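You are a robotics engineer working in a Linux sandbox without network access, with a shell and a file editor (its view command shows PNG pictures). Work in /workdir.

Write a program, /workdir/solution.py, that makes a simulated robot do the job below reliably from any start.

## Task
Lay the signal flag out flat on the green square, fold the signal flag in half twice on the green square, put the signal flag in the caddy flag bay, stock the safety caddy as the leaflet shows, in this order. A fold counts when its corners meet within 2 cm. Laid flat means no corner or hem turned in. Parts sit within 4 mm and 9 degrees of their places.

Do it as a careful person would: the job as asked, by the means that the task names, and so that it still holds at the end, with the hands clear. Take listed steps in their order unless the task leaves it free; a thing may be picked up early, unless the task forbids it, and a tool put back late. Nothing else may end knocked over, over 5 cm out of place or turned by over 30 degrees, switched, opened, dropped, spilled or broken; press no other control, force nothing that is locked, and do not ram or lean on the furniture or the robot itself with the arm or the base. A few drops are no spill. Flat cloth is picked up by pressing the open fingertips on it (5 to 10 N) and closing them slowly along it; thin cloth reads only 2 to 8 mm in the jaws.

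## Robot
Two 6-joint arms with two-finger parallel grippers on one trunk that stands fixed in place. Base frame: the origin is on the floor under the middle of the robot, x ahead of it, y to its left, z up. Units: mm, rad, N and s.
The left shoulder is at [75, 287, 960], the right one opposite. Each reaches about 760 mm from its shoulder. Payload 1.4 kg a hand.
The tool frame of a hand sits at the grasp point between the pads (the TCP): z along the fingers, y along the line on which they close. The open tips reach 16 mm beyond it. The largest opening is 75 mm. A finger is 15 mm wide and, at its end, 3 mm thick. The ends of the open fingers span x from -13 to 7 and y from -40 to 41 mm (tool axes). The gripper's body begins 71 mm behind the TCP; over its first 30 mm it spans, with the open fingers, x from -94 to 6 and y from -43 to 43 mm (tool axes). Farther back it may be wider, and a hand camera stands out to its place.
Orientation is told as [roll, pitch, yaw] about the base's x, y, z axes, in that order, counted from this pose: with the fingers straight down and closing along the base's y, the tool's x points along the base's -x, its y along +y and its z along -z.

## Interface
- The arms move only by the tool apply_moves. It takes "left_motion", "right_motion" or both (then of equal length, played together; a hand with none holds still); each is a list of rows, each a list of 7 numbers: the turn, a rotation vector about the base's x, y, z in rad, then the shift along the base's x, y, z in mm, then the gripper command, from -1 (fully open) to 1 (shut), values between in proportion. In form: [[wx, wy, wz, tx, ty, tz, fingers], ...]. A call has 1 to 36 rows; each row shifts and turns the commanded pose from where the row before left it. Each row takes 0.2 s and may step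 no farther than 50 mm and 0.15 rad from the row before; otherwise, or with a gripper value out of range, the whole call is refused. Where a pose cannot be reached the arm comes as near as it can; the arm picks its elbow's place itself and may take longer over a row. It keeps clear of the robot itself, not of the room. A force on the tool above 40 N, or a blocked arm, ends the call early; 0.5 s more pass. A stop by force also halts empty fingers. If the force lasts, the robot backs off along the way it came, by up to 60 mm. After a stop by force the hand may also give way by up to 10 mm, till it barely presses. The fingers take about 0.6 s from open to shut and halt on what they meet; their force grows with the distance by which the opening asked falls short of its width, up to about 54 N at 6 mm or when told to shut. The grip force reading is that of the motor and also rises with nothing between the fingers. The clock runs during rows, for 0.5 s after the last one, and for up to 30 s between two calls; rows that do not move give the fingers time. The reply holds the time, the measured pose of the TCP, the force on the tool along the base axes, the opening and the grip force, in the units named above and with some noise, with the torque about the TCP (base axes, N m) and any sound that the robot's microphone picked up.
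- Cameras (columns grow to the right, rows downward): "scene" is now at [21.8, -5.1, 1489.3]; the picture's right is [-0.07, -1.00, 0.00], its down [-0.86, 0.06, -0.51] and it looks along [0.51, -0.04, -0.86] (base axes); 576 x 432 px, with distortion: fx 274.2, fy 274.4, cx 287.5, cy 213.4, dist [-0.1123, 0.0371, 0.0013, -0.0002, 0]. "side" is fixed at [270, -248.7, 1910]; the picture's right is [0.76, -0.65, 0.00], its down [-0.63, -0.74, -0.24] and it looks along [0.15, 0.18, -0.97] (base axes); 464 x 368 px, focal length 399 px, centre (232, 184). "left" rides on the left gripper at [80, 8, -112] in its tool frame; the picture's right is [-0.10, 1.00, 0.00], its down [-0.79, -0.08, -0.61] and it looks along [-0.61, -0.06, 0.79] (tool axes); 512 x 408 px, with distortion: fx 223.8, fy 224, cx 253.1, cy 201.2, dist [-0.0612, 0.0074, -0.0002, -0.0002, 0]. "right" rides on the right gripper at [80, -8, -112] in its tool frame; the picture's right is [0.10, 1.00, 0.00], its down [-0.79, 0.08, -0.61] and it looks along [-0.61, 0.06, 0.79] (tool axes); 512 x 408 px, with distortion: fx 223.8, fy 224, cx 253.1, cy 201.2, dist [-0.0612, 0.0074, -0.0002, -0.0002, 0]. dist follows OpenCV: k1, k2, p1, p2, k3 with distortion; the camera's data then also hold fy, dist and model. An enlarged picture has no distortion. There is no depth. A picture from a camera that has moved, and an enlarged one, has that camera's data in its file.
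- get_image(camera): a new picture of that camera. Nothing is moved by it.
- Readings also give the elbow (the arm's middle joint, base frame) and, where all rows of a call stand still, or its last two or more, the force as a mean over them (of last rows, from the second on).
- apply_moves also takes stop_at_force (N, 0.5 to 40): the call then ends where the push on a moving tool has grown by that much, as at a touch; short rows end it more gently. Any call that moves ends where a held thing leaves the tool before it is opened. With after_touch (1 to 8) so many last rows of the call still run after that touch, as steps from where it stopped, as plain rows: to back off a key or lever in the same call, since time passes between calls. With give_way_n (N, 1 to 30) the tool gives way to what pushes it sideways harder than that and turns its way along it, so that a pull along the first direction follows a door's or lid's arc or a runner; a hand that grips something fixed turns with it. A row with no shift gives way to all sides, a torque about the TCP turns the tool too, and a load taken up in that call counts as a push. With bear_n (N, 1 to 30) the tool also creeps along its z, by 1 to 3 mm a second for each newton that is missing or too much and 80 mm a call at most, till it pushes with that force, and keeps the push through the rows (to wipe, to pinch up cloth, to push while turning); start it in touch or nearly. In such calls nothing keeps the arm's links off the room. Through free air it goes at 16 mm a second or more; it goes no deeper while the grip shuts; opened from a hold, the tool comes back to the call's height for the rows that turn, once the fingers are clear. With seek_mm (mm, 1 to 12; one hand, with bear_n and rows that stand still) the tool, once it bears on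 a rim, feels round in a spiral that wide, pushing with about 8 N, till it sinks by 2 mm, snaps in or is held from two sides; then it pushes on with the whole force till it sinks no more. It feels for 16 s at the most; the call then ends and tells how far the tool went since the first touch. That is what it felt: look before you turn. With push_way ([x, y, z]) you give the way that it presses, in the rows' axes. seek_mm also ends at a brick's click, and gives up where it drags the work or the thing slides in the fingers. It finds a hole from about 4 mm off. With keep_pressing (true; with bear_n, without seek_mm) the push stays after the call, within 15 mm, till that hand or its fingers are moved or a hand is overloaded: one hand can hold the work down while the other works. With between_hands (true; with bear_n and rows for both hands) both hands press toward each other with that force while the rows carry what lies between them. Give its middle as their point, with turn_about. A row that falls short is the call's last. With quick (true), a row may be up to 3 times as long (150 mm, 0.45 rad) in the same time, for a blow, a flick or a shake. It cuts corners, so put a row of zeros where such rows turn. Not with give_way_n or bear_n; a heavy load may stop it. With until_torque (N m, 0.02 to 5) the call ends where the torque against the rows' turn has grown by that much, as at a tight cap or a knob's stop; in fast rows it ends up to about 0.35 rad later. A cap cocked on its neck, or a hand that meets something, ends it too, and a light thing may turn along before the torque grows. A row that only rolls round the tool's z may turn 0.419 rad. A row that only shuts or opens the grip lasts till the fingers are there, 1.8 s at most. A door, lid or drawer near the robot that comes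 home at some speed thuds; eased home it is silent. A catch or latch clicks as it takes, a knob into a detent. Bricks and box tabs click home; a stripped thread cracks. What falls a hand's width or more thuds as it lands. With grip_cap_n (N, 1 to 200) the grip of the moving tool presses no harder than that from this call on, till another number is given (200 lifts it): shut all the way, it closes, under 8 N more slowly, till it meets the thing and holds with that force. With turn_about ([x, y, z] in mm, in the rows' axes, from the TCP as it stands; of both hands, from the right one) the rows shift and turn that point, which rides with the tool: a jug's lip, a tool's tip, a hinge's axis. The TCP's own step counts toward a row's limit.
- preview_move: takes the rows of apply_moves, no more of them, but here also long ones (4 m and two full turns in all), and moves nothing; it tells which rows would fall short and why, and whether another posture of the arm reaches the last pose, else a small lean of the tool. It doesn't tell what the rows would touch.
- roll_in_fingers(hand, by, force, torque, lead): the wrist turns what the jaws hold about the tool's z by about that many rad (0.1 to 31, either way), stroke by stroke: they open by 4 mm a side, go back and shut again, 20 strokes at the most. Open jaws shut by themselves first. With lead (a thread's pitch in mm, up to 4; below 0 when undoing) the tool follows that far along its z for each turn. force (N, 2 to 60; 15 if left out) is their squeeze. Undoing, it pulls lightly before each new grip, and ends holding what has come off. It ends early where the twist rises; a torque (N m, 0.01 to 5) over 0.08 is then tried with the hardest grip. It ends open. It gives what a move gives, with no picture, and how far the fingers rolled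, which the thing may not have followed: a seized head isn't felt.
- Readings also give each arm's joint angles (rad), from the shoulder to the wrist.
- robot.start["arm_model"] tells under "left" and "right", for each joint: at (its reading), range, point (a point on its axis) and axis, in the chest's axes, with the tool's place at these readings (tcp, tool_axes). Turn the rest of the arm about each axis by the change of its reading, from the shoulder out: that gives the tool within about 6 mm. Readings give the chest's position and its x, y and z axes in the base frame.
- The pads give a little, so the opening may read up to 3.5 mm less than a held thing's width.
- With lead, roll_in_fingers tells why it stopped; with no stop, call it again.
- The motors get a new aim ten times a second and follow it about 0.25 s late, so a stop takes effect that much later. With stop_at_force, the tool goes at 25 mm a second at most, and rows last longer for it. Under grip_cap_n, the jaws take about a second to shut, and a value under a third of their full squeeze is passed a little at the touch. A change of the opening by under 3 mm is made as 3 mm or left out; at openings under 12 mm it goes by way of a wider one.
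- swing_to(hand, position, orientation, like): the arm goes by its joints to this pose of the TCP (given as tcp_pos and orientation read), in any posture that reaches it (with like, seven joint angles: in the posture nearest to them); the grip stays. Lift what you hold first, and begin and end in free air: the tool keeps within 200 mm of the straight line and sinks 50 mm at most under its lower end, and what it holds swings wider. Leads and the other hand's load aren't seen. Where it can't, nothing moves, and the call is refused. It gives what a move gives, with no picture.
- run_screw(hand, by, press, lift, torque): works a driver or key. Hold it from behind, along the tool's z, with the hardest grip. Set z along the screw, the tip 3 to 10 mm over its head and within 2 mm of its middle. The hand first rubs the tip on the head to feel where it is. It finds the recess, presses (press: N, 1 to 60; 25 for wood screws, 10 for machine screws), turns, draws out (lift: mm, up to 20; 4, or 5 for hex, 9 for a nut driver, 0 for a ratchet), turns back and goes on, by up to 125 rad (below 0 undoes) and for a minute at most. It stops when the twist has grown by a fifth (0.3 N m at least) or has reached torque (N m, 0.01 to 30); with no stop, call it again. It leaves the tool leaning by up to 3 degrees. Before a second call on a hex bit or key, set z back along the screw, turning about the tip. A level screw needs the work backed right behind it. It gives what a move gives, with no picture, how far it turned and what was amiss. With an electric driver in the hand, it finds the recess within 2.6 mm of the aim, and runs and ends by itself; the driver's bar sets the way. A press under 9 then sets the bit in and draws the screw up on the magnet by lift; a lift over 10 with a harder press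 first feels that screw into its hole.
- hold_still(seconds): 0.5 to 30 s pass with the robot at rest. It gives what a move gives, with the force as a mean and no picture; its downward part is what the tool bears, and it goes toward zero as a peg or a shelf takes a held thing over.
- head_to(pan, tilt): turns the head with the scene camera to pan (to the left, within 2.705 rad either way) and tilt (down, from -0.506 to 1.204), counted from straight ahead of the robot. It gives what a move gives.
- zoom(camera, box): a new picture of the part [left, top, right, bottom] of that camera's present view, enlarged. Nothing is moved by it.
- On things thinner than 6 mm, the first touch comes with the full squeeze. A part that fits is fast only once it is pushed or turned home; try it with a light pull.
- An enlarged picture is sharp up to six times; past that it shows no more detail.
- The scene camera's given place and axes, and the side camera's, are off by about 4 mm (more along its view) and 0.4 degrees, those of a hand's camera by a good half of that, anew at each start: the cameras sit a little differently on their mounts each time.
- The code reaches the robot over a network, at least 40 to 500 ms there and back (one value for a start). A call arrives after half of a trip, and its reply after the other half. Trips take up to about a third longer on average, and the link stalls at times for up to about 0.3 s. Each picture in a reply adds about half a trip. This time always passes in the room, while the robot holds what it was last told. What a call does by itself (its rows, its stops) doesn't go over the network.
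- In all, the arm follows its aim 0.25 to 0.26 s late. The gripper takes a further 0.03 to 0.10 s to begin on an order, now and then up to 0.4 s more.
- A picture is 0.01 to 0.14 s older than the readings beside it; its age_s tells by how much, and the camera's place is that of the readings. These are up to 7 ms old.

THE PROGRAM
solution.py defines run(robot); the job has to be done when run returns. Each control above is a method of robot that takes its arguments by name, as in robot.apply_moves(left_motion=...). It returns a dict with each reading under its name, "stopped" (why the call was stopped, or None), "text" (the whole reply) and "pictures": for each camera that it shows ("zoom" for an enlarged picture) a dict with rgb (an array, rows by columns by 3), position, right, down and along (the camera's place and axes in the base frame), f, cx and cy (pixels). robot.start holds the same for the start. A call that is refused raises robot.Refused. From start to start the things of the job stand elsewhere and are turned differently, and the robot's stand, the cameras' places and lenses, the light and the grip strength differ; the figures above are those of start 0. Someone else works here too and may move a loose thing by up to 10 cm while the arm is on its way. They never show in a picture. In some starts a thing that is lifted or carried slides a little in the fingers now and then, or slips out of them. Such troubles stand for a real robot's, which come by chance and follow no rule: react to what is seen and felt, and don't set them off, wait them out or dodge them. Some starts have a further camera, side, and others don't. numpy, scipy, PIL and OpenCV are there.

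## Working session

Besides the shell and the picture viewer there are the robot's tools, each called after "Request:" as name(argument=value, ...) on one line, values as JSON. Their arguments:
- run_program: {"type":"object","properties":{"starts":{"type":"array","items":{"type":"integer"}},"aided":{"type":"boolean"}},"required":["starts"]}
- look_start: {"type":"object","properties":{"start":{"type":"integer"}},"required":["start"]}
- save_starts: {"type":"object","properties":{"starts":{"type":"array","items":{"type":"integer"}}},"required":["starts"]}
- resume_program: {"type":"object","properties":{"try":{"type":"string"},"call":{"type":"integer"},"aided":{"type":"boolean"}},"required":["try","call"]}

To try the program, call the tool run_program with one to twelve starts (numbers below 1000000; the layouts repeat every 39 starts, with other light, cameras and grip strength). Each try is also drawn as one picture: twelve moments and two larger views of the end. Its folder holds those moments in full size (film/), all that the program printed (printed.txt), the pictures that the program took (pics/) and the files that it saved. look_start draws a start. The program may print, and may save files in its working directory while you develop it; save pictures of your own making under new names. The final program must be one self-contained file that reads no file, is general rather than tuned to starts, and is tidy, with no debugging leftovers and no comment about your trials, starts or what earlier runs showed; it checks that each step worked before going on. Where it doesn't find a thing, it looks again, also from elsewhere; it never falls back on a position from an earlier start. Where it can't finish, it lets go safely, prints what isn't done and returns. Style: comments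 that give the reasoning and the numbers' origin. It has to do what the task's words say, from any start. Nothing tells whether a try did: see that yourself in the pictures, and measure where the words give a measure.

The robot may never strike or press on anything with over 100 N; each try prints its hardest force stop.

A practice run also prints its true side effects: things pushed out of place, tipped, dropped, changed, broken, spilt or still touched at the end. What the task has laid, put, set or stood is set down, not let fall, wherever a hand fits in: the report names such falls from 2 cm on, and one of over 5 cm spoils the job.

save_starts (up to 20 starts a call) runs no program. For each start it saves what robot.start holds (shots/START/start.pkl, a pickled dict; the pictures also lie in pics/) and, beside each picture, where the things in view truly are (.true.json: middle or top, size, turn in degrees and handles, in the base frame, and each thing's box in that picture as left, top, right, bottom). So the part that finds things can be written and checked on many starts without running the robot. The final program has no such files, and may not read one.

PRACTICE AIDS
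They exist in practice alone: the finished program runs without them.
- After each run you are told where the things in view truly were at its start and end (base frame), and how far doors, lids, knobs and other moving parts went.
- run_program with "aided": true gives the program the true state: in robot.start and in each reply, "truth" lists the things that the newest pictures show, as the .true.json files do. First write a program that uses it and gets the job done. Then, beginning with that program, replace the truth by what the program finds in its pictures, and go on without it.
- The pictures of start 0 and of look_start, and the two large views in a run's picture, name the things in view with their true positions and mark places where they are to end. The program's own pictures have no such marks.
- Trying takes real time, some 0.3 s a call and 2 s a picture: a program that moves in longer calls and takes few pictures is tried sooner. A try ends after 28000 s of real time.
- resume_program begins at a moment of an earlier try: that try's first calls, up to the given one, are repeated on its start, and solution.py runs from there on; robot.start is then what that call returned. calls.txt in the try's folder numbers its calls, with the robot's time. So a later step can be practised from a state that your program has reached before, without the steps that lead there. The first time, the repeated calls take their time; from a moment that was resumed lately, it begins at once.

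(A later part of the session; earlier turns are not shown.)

Request:
run_program(starts=[0])

```text
start 0: the program ran to its end; ended at 85 s after 72 calls; force stops 0; side effects: none; picture: runs/005_start0/film.png
truly, at the start (base frame, mm): signal flag middle [485.0, 176.0, 743.0], its own corners [[326.0, 320.0, 740.0], [334.0, 25.0, 740.0], [550.0, 239.0, 741.0], [629.0, 351.0, 740.0]], 74% lying open; green square top [485.0, 215.0, 740.0], turned -90.0 degrees; caddy flag bay top [437.0, -135.0, 744.0], turned -90.0 degrees; signal horn middle [485.0, -342.0, 804.0], turned 43.0 degrees; flashlight middle [572.0, -547.0, 797.0], turned 57.0 degrees; spare plug tube middle [487.0, -420.0, 790.0], turned -137.0 degrees; shear pin tube middle [365.0, -455.0, 775.0], turned -53.0 degrees; large bung middle [425.0, -474.0, 782.0], turned 18.0 degrees; medium bung middle [553.0, -440.0, 776.0], turned -125.0 degrees; small bung middle [420.0, -359.0, 770.0], turned -109.0 degrees; patch tub middle [360.0, -324.0, 778.0], turned -177.0 degrees; safety caddy middle [500.0, -135.0, 760.0], turned -90.0 degrees
truly, at the end (base frame, mm): signal flag middle [485.0, 176.0, 743.0], its own corners [[326.0, 320.0, 740.0], [334.0, 25.0, 740.0], [550.0, 239.0, 741.0], [629.0, 351.0, 740.0]], 74% lying open; green square top [485.0, 215.0, 740.0], turned -90.0 degrees; caddy flag bay top [437.0, -135.0, 744.0], turned -90.0 degrees; signal horn middle [485.0, -342.0, 804.0], turned 43.0 degrees; flashlight middle [572.0, -547.0, 797.0], turned 57.0 degrees; spare plug tube middle [487.0, -420.0, 790.0], turned -137.0 degrees; shear pin tube middle [365.0, -455.0, 775.0], turned -53.0 degrees; large bung middle [425.0, -474.0, 782.0], turned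 18.0 degrees; medium bung middle [553.0, -440.0, 776.0], turned -125.0 degrees; small bung middle [420.0, -359.0, 770.0], turned -109.0 degrees; patch tub middle [360.0, -324.0, 778.0], turned -177.0 degrees
l got"]
hold   t 69.9 p [451.1 421.9 758. ] dp [ 1.1  1.9 23. ] dq [ 0.02 -2.69 -0.76  3.17  0.52  0.23] F [-1.3, -0.8, 0.6] [0.06, 0.01, 0.02] 75.0 None
up20   t 70.9 p [450.  421.8 772.5] dp [ 0.   1.8 17.5] dq [ 0.05 -2.   -0.66  2.49  0.52  0.2 ] F [-0.2, -0.5, -1.1] [0.02, -0.01, 0.0] 75.0 None
hold   t 72.2 p [448.1 421.2 773.3] dp [-1.9  1.2 18.3] dq [ 0.06 -2.06 -0.65  3.    0.51  0.26] F [1.2, 0.1, -1.0] [0.0, 0.0, 0.0] 75.0 None
dn15   t 73.2 p [447.8 421.2 764.7] dp [-0.3  0.   6.4] dq [ 0.03 -0.67 -0.33  1.11 -0.06 -0.03] F [-1.3, -0.5, 1.3] [0.03, 0.03, -0.01] 75.0 None
hold   t 74.5 p [447.9 421.3 764. ] dp [-0.2  0.1  5.7] dq [ 0.04 -0.57 -0.35  1.03 -0.06 -0.04] F [-2.3, -0.6, 0.9] [0.03, 0.04, 0.0] 75.0 None
bear   t 76.8 p [447.9 421.5 756. ] dp [-0.2  0.3 -2.3] dq [ 0.02  0.46 -0.26  0.03  0.06 -0.02] F [-1.8, -2.2, 10.4] [0.4, 0.07, 0.01] 74.9 None
clock: 76.8
left_tcp_pos: [447.9, 421.5, 756.0]
left_orientation: [0.01, 0.009, 0.304]
left_wrist_force: [-1.8, -2.2, 10.4]
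left_mean force: [-1.2, -0.72, 6.48]
left_ft_torque: [0.4, 0.07, 0.01]
left_finger_gap: 74.9
left_grip_force: 0.0
left_joint angles: [-0.3, 0.93, 0.0, 1.386, 0.834, 1.581, 0.003]
left_elbow: [281.0, 368.2, 1118.0]
right_tcp_pos: [234.5, -490.1, 1017.1]
right_orientation: [-0.01, -0.002, -0.011]
right_wrist_force: [0.6, -0.7, -0.5]
right_mean force: [-0.1, 0.02, 0.09]
right_ft_torque: [0.02, 0.02, -0.01]
right_finger_gap: 75.0
right_grip_force: 0.1
right_joint angles: [-0.712, 0.068, 0.0, 1.607, 1.457, 1.578, -0.702]
right_elbow: [89.2, -324.9, 1223.0]
left joints allow a turn about the tool's z of: [2.094, -2.094]
chest position: [0.0, -0.2, 960.0]
chest axes: [[1.0, 0.0, 0.0002], [0.0, 1.0, 0.0002], [-0.0002, -0.0002, 1.0]]
head pan, tilt: [-0.075, 1.035]
hold   t 78.1 p [447.9 421.6 756. ] dp [-0.2  0.4 -2.3] dq [ 0.04  0.47 -0.28  0.03  0.06 -0.04] F [-0.3, -1.3, 10.7] [0.35, 0.07, 0.03] 74.9 None
bear   t 81.0 p [447.8 425.9 755.6] dp [-0.3  4.7 -2.7] dq [ 0.16  0.26  0.15 -0.71  0.98 -0.79] F [-1.9, 0.5, 5.6] [0.05, -0.01, -0.04] 0.0 None
hold   t 82.3 p [447.8 425.9 755.6] dp [-0.3  4.7 -2.7] dq [ 0.16  0.26  0.15 -0.71  0.98 -0.79] F [-1.9, 0.2, 6.8] [0.08, 0.0, 0.0] 0.0 None
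up     t 83.3 p [453.9 425.1 787.3] dp [  5.8   3.9 -11. ] dq [ 0.21  1.26  0.13 -2.66 -0.01 -0.72] F [0.7, 0.2, -0.6] [0.06, -0.05, -0.04] 0.0 None
hold   t 84.5 p [449.6 423.6 788.4] dp [ 1.5  2.4 -9.9] dq [ 0.23  1.12  0.3  -1.71 -0.11 -0.74] F [1.0, 0.6, -1.2] [0.0, -0.04, 0.03] 0.0 None
```

```bash
cd /workdir; cat $(ls -d runs/* | tail -1)/printed.txt | cut -c1-230
```

```text
/workdir/runs/005_start0 True
go     t 1.9 p [445.5 101.6 903.6] dp [-4.5  1.6  3.6] dq [-0.08 -0.51  0.03  1.2   0.45  1.71] F [-2.8, 1.2, -0.3] [0.0, 0.07, 0.02] 75.0 None
hold   t 3.1 p [448.5 101.4 903.1] dp [-1.5  1.4  3.1] dq [-0.06 -0.22 -0.34  0.88  0.49  0.5 ] F [-3.5, 2.7, -0.9] [0.04, 0.02, 0.04] 75.0 None
hold   t 4.4 p [448.5 101.4 903.2] dp [-1.5  1.4  3.2] dq [-0.06 -0.22 -0.36  0.9   0.49  0.5 ] F [-2.9, 2.7, 0.2] [0.02, 0.03, 0.04] 75.0 None
go     t 6.6 p [597.8 301.7 899.9] dp [-2.2  1.7 -0.1] dq [-0.05  0.25 -0.66  1.18  0.69 -0.21] F [-3.8, 0.0, -1.1] [0.01, 0.04, -0.01] 75.0 None
hold   t 7.9 p [598.6 301.7 900.4] dp [-1.4  1.7  0.4] dq [-0.05  0.28 -0.76  1.09  0.68 -0.21] F [-1.9, 0.0, 1.1] [0.04, 0.04, -0.01] 75.0 None
hold   t 9.1 p [598.6 301.7 900.4] dp [-1.4  1.7  0.4] dq [-0.05  0.15 -0.5   0.84  0.68 -0.21] F [-2.3, 0.0, 0.2] [0.03, 0.01, 0.02] 75.0 None
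go     t 10.9 p [452.  421.4 849.6] dp [ 2.   1.4 -0.4] dq [ 0.08  0.14 -0.13 -0.43  0.21  0.52] F [2.8, 1.1, -0.1] [-0.03, -0.07, 0.01] 75.0 None
hold   t 12.2 p [450.2 421.3 849. ] dp [ 0.2  1.3 -1. ] dq [ 0.09  0.02  0.21 -0.43  0.3   0.39] F [2.3, 0.7, -0.5] [0.03, 0.03, 0.04] 75.0 None
hold   t 13.4 p [450.2 421.2 849. ] dp [ 0.2  1.2 -1. ] dq [ 0.07  0.01  0.22 -0.43  0.3   0.41] F [2.5, 0.9, -0.1] [0.02, -0.02, 0.03] 75.0 None
go     t 15.0 p [302.3 422.2 849. ] dp [ 2.3  2.2 -1. ] dq [ 0.15  0.44 -0.39 -0.34  0.17  0.38] F [0.8, 0.6, -0.2] [0.04, -0.05, 0.04] 75.0 None
hold   t 16.2 p [301.8 421.9 849. ] dp [ 1.8  1.9 -1. ] dq [ 0.09  0.43 -0.35 -0.25  0.29  0.45] F [2.0, 0.9, -0.6] [0.02, 0.02, 0.05] 75.0 None
hold   t 17.5 p [301.7 421.9 849. ] dp [ 1.7  1.9 -1. ] dq [ 0.09  0.42 -0.33 -0.26  0.29  0.44] F [1.3, 0.5, -0.3] [0.02, -0.05, 0.02] 75.0 None
go     t 19.0 p [453.1 420.8 801.6] dp [3.1 0.8 1.6] dq [-0.01 -0.76  0.77 -1.33  0.    0.1 ] F [-2.5, -1.3, 0.9] [0.04, 0.02, 0.02] 75.0 None
hold   t 20.3 p [450.8 419.8 801.6] dp [ 0.8 -0.2  1.6] dq [-0.06 -0.57  0.55 -0.55  0.    0.03] F [-2.9, -1.0, 0.2] [0.05, -0.05, -0.03] 75.0 None
hold   t 21.6 p [450.9 420.1 801.6] dp [0.9 0.1 1.6] dq [-0.01 -0.52  0.47 -0.52  0.    0.1 ] F [-3.5, -0.2, 0.8] [0.04, -0.03, 0.01] 75.0 None
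[2, 0, 0] t 22.5 p [453.5 420.6 802.5] dp [1.5 0.6 2.5] dq [ 0.01 -0.56  0.3  -0.43  0.   -0.04] F [-2.7, -0.6, 0.4] [0.0, -0.02, 0.04] 75.0 None
[2, 0, 0] t 23.5 p [454.7 421.1 801.9] dp [0.7 1.1 1.9] dq [ 0.1  -0.53  0.42 -0.46  0.   -0.13] F [-3.5, -1.6, 1.1] [0.0, -0.01, -0.01] 75.0 None
[2, 0, 0] t 24.4 p [456.9 421.6 801.8] dp [0.9 1.6 1.8] dq [ 0.16 -0.56  0.48 -0.61  0.   -0.18] F [-3.1, -0.8, -0.2] [0.01, -0.04, 0.02] 75.0 None
[-2, 0, 0] t 25.4 p [454.3 420.9 800.8] dp [0.3 0.9 0.8] dq [ 0.09 -0.12 -0.   -0.05  0.   -0.12] F [2.5, 0.7, 0.2] [0.03, 0.0, -0.01] 75.0 None
[-2, 0, 0] t 26.4 p [450.  419.5 798.8] dp [-2.  -0.5 -1.2] dq [ 0.02  0.05  0.28  0.07 -0.    0.01] F [3.3, 1.2, 0.1] [0.01, 0.02, -0.02] 75.0 None
[-2, 0, 0] t 27.3 p [447.3 419.3 799.1] dp [-2.7 -0.7 -0.9] dq [ 0.02  0.04  0.26  0.27 -0.    0.06] F [2.8, 1.6, -1.2] [-0.06, 0.01, 0.01] 75.0 None
[-2, 0, 0] t 28.3 p [446.2 419.5 799. ] dp [-1.8 -0.5 -1. ] dq [ 0.03  0.19 -0.01  0.33 -0.    0.17] F [2.9, 1.1, -0.9] [0.01, 0.01, -0.01] 75.0 None
[-2, 0, 0] t 29.2 p [444.5 419.3 799.5] dp [-1.5 -0.7 -0.5] dq [-0.01  0.2  -0.14  0.46 -0.    0.21] F [3.9, 1.9, -1.0] [0.01, 0.0, 0.03] 75.0 None
[0, 2, 0] t 30.2 p [444.4 421.1 799.3] dp [-1.6 -0.9 -0.7] dq [-0.01  0.18 -0.07  0.4  -0.    0.44] F [-0.7, -0.6, 0.0] [-0.02, 0.0, 0.04] 75.0 None
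[0, 2, 0] t 31.2 p [444.8 422.7 799.7] dp [-1.2 -1.3 -0.3] dq [-0.06 -0.03  0.18  0.14  0.    0.55] F [0.9, -0.8, -0.6] [0.01, 0.0, 0.03] 75.0 None
[0, 2, 0] t 32.1 p [444.4 425.  800.1] dp [-1.6 -1.   0.1] dq [-0.01 -0.13  0.27  0.15  0.    0.5 ] F [-0.9, -1.0, 0.1] [-0.03, 0.0, 0.01] 75.0 None
[0, -2, 0] t 33.1 p [444.9 424.2 799.8] dp [-1.1  0.2 -0.2] dq [ 0.09  0.09 -0.06  0.26  0.    0.17] F [0.1, -0.2, -0.4] [0.0, 0.04, 0.0] 75.0 None
[0, -2, 0] t 34.1 p [444.7 422.7 799.5] dp [-1.3  0.7 -0.5] dq [ 0.15  0.11 -0.02  0.2   0.    0.05] F [1.0, 0.1, -0.5] [0.02, 0.06, -0.01] 75.0 None
[0, -2, 0] t 35.0 p [443.3 420.4 798.8] dp [-2.7  0.4 -1.2] dq [ 0.15  0.08  0.24  0.19  0.   -0.18] F [2.5, 0.8, -0.5] [0.03, 0.03, -0.05] 75.0 None
[0, -2, 0] t 36.0 p [443.9 418.4 799.2] dp [-2.1  0.4 -0.8] dq [ 0.1   0.17 -0.02  0.36  0.   -0.41] F [3.4, 1.7, -1.0] [0.01, 0.02, -0.03] 75.0 None
[0, -2, 0] t 37.0 p [443.2 416.8 799.5] dp [-2.8  0.8 -0.5] dq [ 0.16 -0.04  0.28  0.22  0.   -0.59] F [3.6, 2.0, -1.2] [-0.02, 0.04, -0.02] 75.0 None
[0, 0, 2] t 37.9 p [444.2 415.9 800.2] dp [-1.8 -0.1 -1.8] dq [ 0.01  0.18  0.19  0.03  0.   -0.44] F [1.6, 2.2, -1.6] [0.0, -0.01, -0.03] 75.0 None
[0, 0, 2] t 38.9 p [444.7 416.3 801.4] dp [-1.3  0.3 -2.6] dq [ 0.04  0.15  0.39 -0.37  0.   -0.47] F [0.5, -0.9, -1.9] [0.03, 0.03, 0.0] 75.0 None
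[0, 0, 2] t 39.9 p [445.3 416.7 803.4] dp [-0.7  0.7 -2.6] dq [ 0.08  0.13  0.4  -0.53  0.   -0.4 ] F [-0.4, -0.5, -0.5] [0.01, -0.01, -0.01] 75.0 None
[0, 0, -2] t 40.8 p [445.3 416.3 803.2] dp [-0.7  0.3 -0.8] dq [ 0.02 -0.06  0.3  -0.24  0.   -0.45] F [-1.3, 0.3, 0.2] [-0.02, 0.0, -0.02] 75.0 None
[0, 0, -2] t 41.8 p [445.2 416.5 803. ] dp [-0.8  0.5  1. ] dq [ 0.06 -0.23  0.17  0.06  0.   -0.38] F [-1.1, -0.6, 0.4] [0.0, -0.02, 0.0] 75.0 None
[0, 0, -2] t 42.7 p [445.2 416.7 802.5] dp [-0.8  0.7  2.5] dq [ 0.08 -0.35  0.03  0.32  0.   -0.4 ] F [0.4, 0.1, 0.3] [-0.02, 0.01, -0.03] 75.0 None
[0, 0, -2] t 43.7 p [445.  416.3 801.1] dp [-1.   0.3  3.1] dq [ 0.03 -0.48  0.12  0.36  0.   -0.46] F [-0.4, -0.7, 0.6] [0.0, 0.03, 0.0] 75.0 None
[0, 0, -2] t 44.7 p [445.4 416.7 799.4] dp [-0.6  0.7  3.4] dq [ 0.08 -0.4  -0.1   0.5   0.   -0.39] F [-0.6, -0.2, 1.5] [0.0, 0.03, -0.02] 75.0 None
go     t 45.6 p [446.5 418.3 777.8] dp [-3.5 -1.7  2.8] dq [-0.1  -0.5   0.37  0.76  0.   -0.1 ] F [-2.8, -0.6, 0.1] [0.01, 0.02, 0.0] 75.0 None
hold   t 46.9 p [448.6 419.  777.3] dp [-1.4 -1.   2.3] dq [-0.09 -0.37  0.16  0.43  0.   -0.11] F [-2.8, -0.3, 1.7] [0.01, 0.03, -0.03] 75.0 None
down   t 47.9 p [449.1 419.6 775.9] dp [-0.9 -0.4  3.9] dq [-0.02 -0.62  0.2   0.42  0.   -0.06] F [0.0, 0.1, 0.8] [0.0, 0.0, 0.02] 75.0 None
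down   t 48.8 p [449.5 419.3 773. ] dp [-0.5 -0.7  4. ] dq [-0.07 -0.58  0.09  0.49  0.   -0.01] F [0.1, -1.1, 1.0] [0.02, 0.02, 0.02] 75.0 None
down   t 49.8 p [449.4 420.3 769.9] dp [-0.6  0.3  3.9] dq [ 0.06 -0.53  0.02  0.51  0.   -0.08] F [-0.5, 0.1, 0.7] [-0.02, 0.03, -0.02] 75.0 None
down   t 50.7 p [449.3 420.6 766.3] dp [-0.7  0.6  3.3] dq [ 0.1  -0.47  0.06  0.41  0.   -0.12] F [0.5, 0.1, 1.4] [-0.05, 0.01, 0.01] 75.0 None
down   t 51.7 p [449.6 420.1 763.7] dp [-0.4  0.1  3.7] dq [ 0.01 -0.49 -0.    0.49  0.   -0.16] F [0.1, -0.3, 1.0] [0.01, 0.04, 0.03] 75.0 None
down   t 52.7 p [449.4 420.2 760.7] dp [-0.6  0.2  3.7] dq [ 0.03 -0.53  0.07  0.46  0.   -0.18] F [-0.7, -0.8, 0.4] [0.02, 0.04, -0.01] 75.0 None
down   t 53.6 p [449.7 420.2 757.2] dp [-0.3  0.2  3.2] dq [ 0.02 -0.42 -0.02  0.43  0.   -0.16] F [0.0, 0.6, 0.8] [-0.02, 0.03, -0.01] 75.0 None
down   t 54.6 p [449.6 420.2 756.7] dp [-0.4  0.2  5.7] dq [ 0.03 -0.73 -0.05  0.78  0.   -0.17] F [-2.2, -1.2, 6.7] [0.21, 0.05, 0.04] 74.9 None
down   t 55.5 p [449.4 420.4 756.3] dp [-0.6  0.4  8.3] dq [ 0.01 -1.07 -0.07  1.13  0.11 -0.16] F [0.2, -0.9, 10.5] [0.38, 0.11, -0.04] 74.9 None
down   t 56.5 p [448.8 420.5 755.4] dp [-1.2  0.5 10.4] dq [-0.06 -1.33 -0.08  1.52  0.4  -0.09] F [0.1, -0.5, 15.2] [0.52, 0.15, -0.01] 74.9 None
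down   t 57.5 p [448.6 420.8 754.9] dp [-1.4  0.8 12.9] dq [-0.05 -1.54 -0.28  2.06  0.52 -0.09] F [0.3, -3.0, 20.1] [0.68, 0.17, -0.01] 74.7 None
down   t 58.4 p [448.5 420.8 754.4] dp [-1.5  0.8 15.4] dq [-0.11 -1.6  -0.77  2.88  0.69  0.02] F [-0.4, -3.5, 25.9] [0.89, 0.21, -0.06] 74.6 None
down   t 59.4 p [446.  420.2 752.8] dp [-4.   0.2 16.8] dq [-0.17 -2.04 -0.21  3.05  0.92  0.09] F [3.2, -3.4, 28.8] [1.01, 0.3, -0.05] 74.6 None
down   t 60.4 p [444.9 419.9 750.5] dp [-5.1 -0.1 17.5] dq [-0.21 -1.99 -0.39  3.59  1.03  0.13] F [0.8, -3.8, 29.2] [0.99, 0.24, -0.05] 74.6 None
hold   t 61.6 p [444.9 419.9 750.4] dp [-5.1 -0.1 17.4] dq [-0.21 -1.98 -0.39  3.57  1.03  0.13] F [0.3, -4.8, 29.0] [0.96, 0.25, -0.05] 74.6 None
zero   t 62.6 p [444.9 419.9 750.4] dp [-5.1 -0.1 17.4] dq [-0.18 -1.98 -0.39  3.58  0.97  0.21] F [0.4, -4.4, 28.5] [1.02, 0.27, -0.05] 74.6 None
zero   t 63.5 p [444.9 419.9 750.4] dp [-5.1 -0.1 17.4] dq [-0.18 -1.98 -0.39  3.58  0.97  0.21] F [0.6, -4.4, 30.1] [0.99, 0.26, -0.05] 74.6 None
go     t 64.7 p [451.7 423.2 772.8] dp [ 1.7  3.2 -2.2] dq [ 0.17  0.17  0.12 -0.91  0.52  0.26] F [0.4, -1.4, -0.3] [0.02, 0.0, 0.03] 75.0 None
hold   t 66.0 p [449.6 422.7 773.7] dp [-0.4  2.7 -1.3] dq [ 0.19  0.17 -0.01 -0.22  0.52  0.18] F [0.7, -0.1, -1.6] [0.07, -0.02, 0.0] 75.0 None
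touch  t 68.7 p [449.2 421.  757. ] dp [-0.8  1.  22. ] dq [-0.06 -2.74 -0.36  3.1   0.63  0.26] F [-2.0, 0.0, 1.8] [0.08, -0.02, 0.0] 75.0 stopped in row 10 (left hand): the force on the tool changed by as much as was asked; the 
['chest axes: [[1.0, 0.0, 0.0], [0.0, 1.0, 0.0], [0.0, 0.0, 1.0]]', 'head pan, tilt: [-0.075, 1.035]', "stopped in row 10 (left hand): the force on the tool changed by as much as was asked; the commanded pose now lies on the row's
hold   t 69.9 p [451.1 421.9 758. ] dp [ 1.1  1.9 23. ] dq [ 0.02 -2.69 -0.76  3.17  0.52  0.23] F [-1.3, -0.8, 0.6] [0.06, 0.01, 0.02] 75.0 None
up20   t 70.9 p [450.  421.8 772.5] dp [ 0.   1.8 17.5] dq [ 0.05 -2.   -0.66  2.49  0.52  0.2 ] F [-0.2, -0.5, -1.1] [0.02, -0.01, 0.0] 75.0 None
hold   t 72.2 p [448.1 421.2 773.3] dp [-1.9  1.2 18.3] dq [ 0.06 -2.06 -0.65  3.    0.51  0.26] F [1.2, 0.1, -1.0] [0.0, 0.0, 0.0] 75.0 None
dn15   t 73.2 p [447.8 421.2 764.7] dp [-0.3  0.   6.4] dq [ 0.03 -0.67 -0.33  1.11 -0.06 -0.03] F [-1.3, -0.5, 1.3] [0.03, 0.03, -0.01] 75.0 None
hold   t 74.5 p [447.9 421.3 764. ] dp [-0.2  0.1  5.7] dq [ 0.04 -0.57 -0.35  1.03 -0.06 -0.04] F [-2.3, -0.6, 0.9] [0.03, 0.04, 0.0] 75.0 None
bear   t 76.8 p [447.9 421.5 756. ] dp [-0.2  0.3 -2.3] dq [ 0.02  0.46 -0.26  0.03  0.06 -0.02] F [-1.8, -2.2, 10.4] [0.4, 0.07, 0.01] 74.9 None
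clock: 76.8
left_tcp_pos: [447.9, 421.5, 756.0]
left_orientation: [0.01, 0.009, 0.304]
left_wrist_force: [-1.8, -2.2, 10.4]
left_mean force: [-1.2, -0.72, 6.48]
left_ft_torque: [0.4, 0.07, 0.01]
left_finger_gap: 74.9
left_grip_force: 0.0
left_joint angles: [-0.3, 0.93, 0.0, 1.386, 0.834, 1.581, 0.003]
left_elbow: [281.0, 368.2, 1118.0]
right_tcp_pos: [234.5, -490.1, 1017.1]
right_orientation: [-0.01, -0.002, -0.011]
right_wrist_force: [0.6, -0.7, -0.5]
right_mean force: [-0.1, 0.02, 0.09]
right_ft_torque: [0.02, 0.02, -0.01]
right_finger_gap: 75.0
right_grip_force: 0.1
right_joint angles: [-0.712, 0.068, 0.0, 1.607, 1.457, 1.578, -0.702]
right_elbow: [89.2, -324.9, 1223.0]
left joints allow a turn about the tool's z of: [2.094, -2.094]
chest position: [0.0, -0.2, 960.0]
chest axes: [[1.0, 0.0, 0.0002], [0.0, 1.0, 0.0002], [-0.0002, -0.0002, 1.0]]
head pan, tilt: [-0.075, 1.035]
hold   t 78.1 p [447.9 421.6 756. ] dp [-0.2  0.4 -2.3] dq [ 0.04  0.47 -0.28  0.03  0.06 -0.04] F [-0.3, -1.3, 10.7] [0.35, 0.07, 0.03] 74.9 None
bear   t 81.0 p [447.8 425.9 755.6] dp [-0.3  4.7 -2.7] dq [ 0.16  0.26  0.15 -0.71  0.98 -0.79] F [-1.9, 0.5, 5.6] [0.05, -0.01, -0.04] 0.0 None
hold   t 82.3 p [447.8 425.9 755.6] dp [-0.3  4.7 -2.7] dq [ 0.16  0.26  0.15 -0.71  0.98 -0.79] F [-1.9, 0.2, 6.8] [0.08, 0.0, 0.0] 0.0 None
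up     t 83.3 p [453.9 425.1 787.3] dp [  5.8   3.9 -11. ] dq [ 0.21  1.26  0.13 -2.66 -0.01 -0.72] F [0.7, 0.2, -0.6] [0.06, -0.05, -0.04] 0.0 None
hold   t 84.5 p [449.6 423.6 788.4] dp [ 1.5  2.4 -9.9] dq [ 0.23  1.12  0.3  -1.71 -0.11 -0.74] F [1.0, 0.6, -1.2] [0.0, -0.04, 0.03] 0.0 None
```

```bash
cd /workdir; grep -o "stopped in row.*" runs/005_start0/printed.txt | tail -1
```

```text
stopped in row 10 (left hand): the force on the tool changed by as much as was asked; the commanded pose now lies on the row's line, as far along as the tool got"]
```

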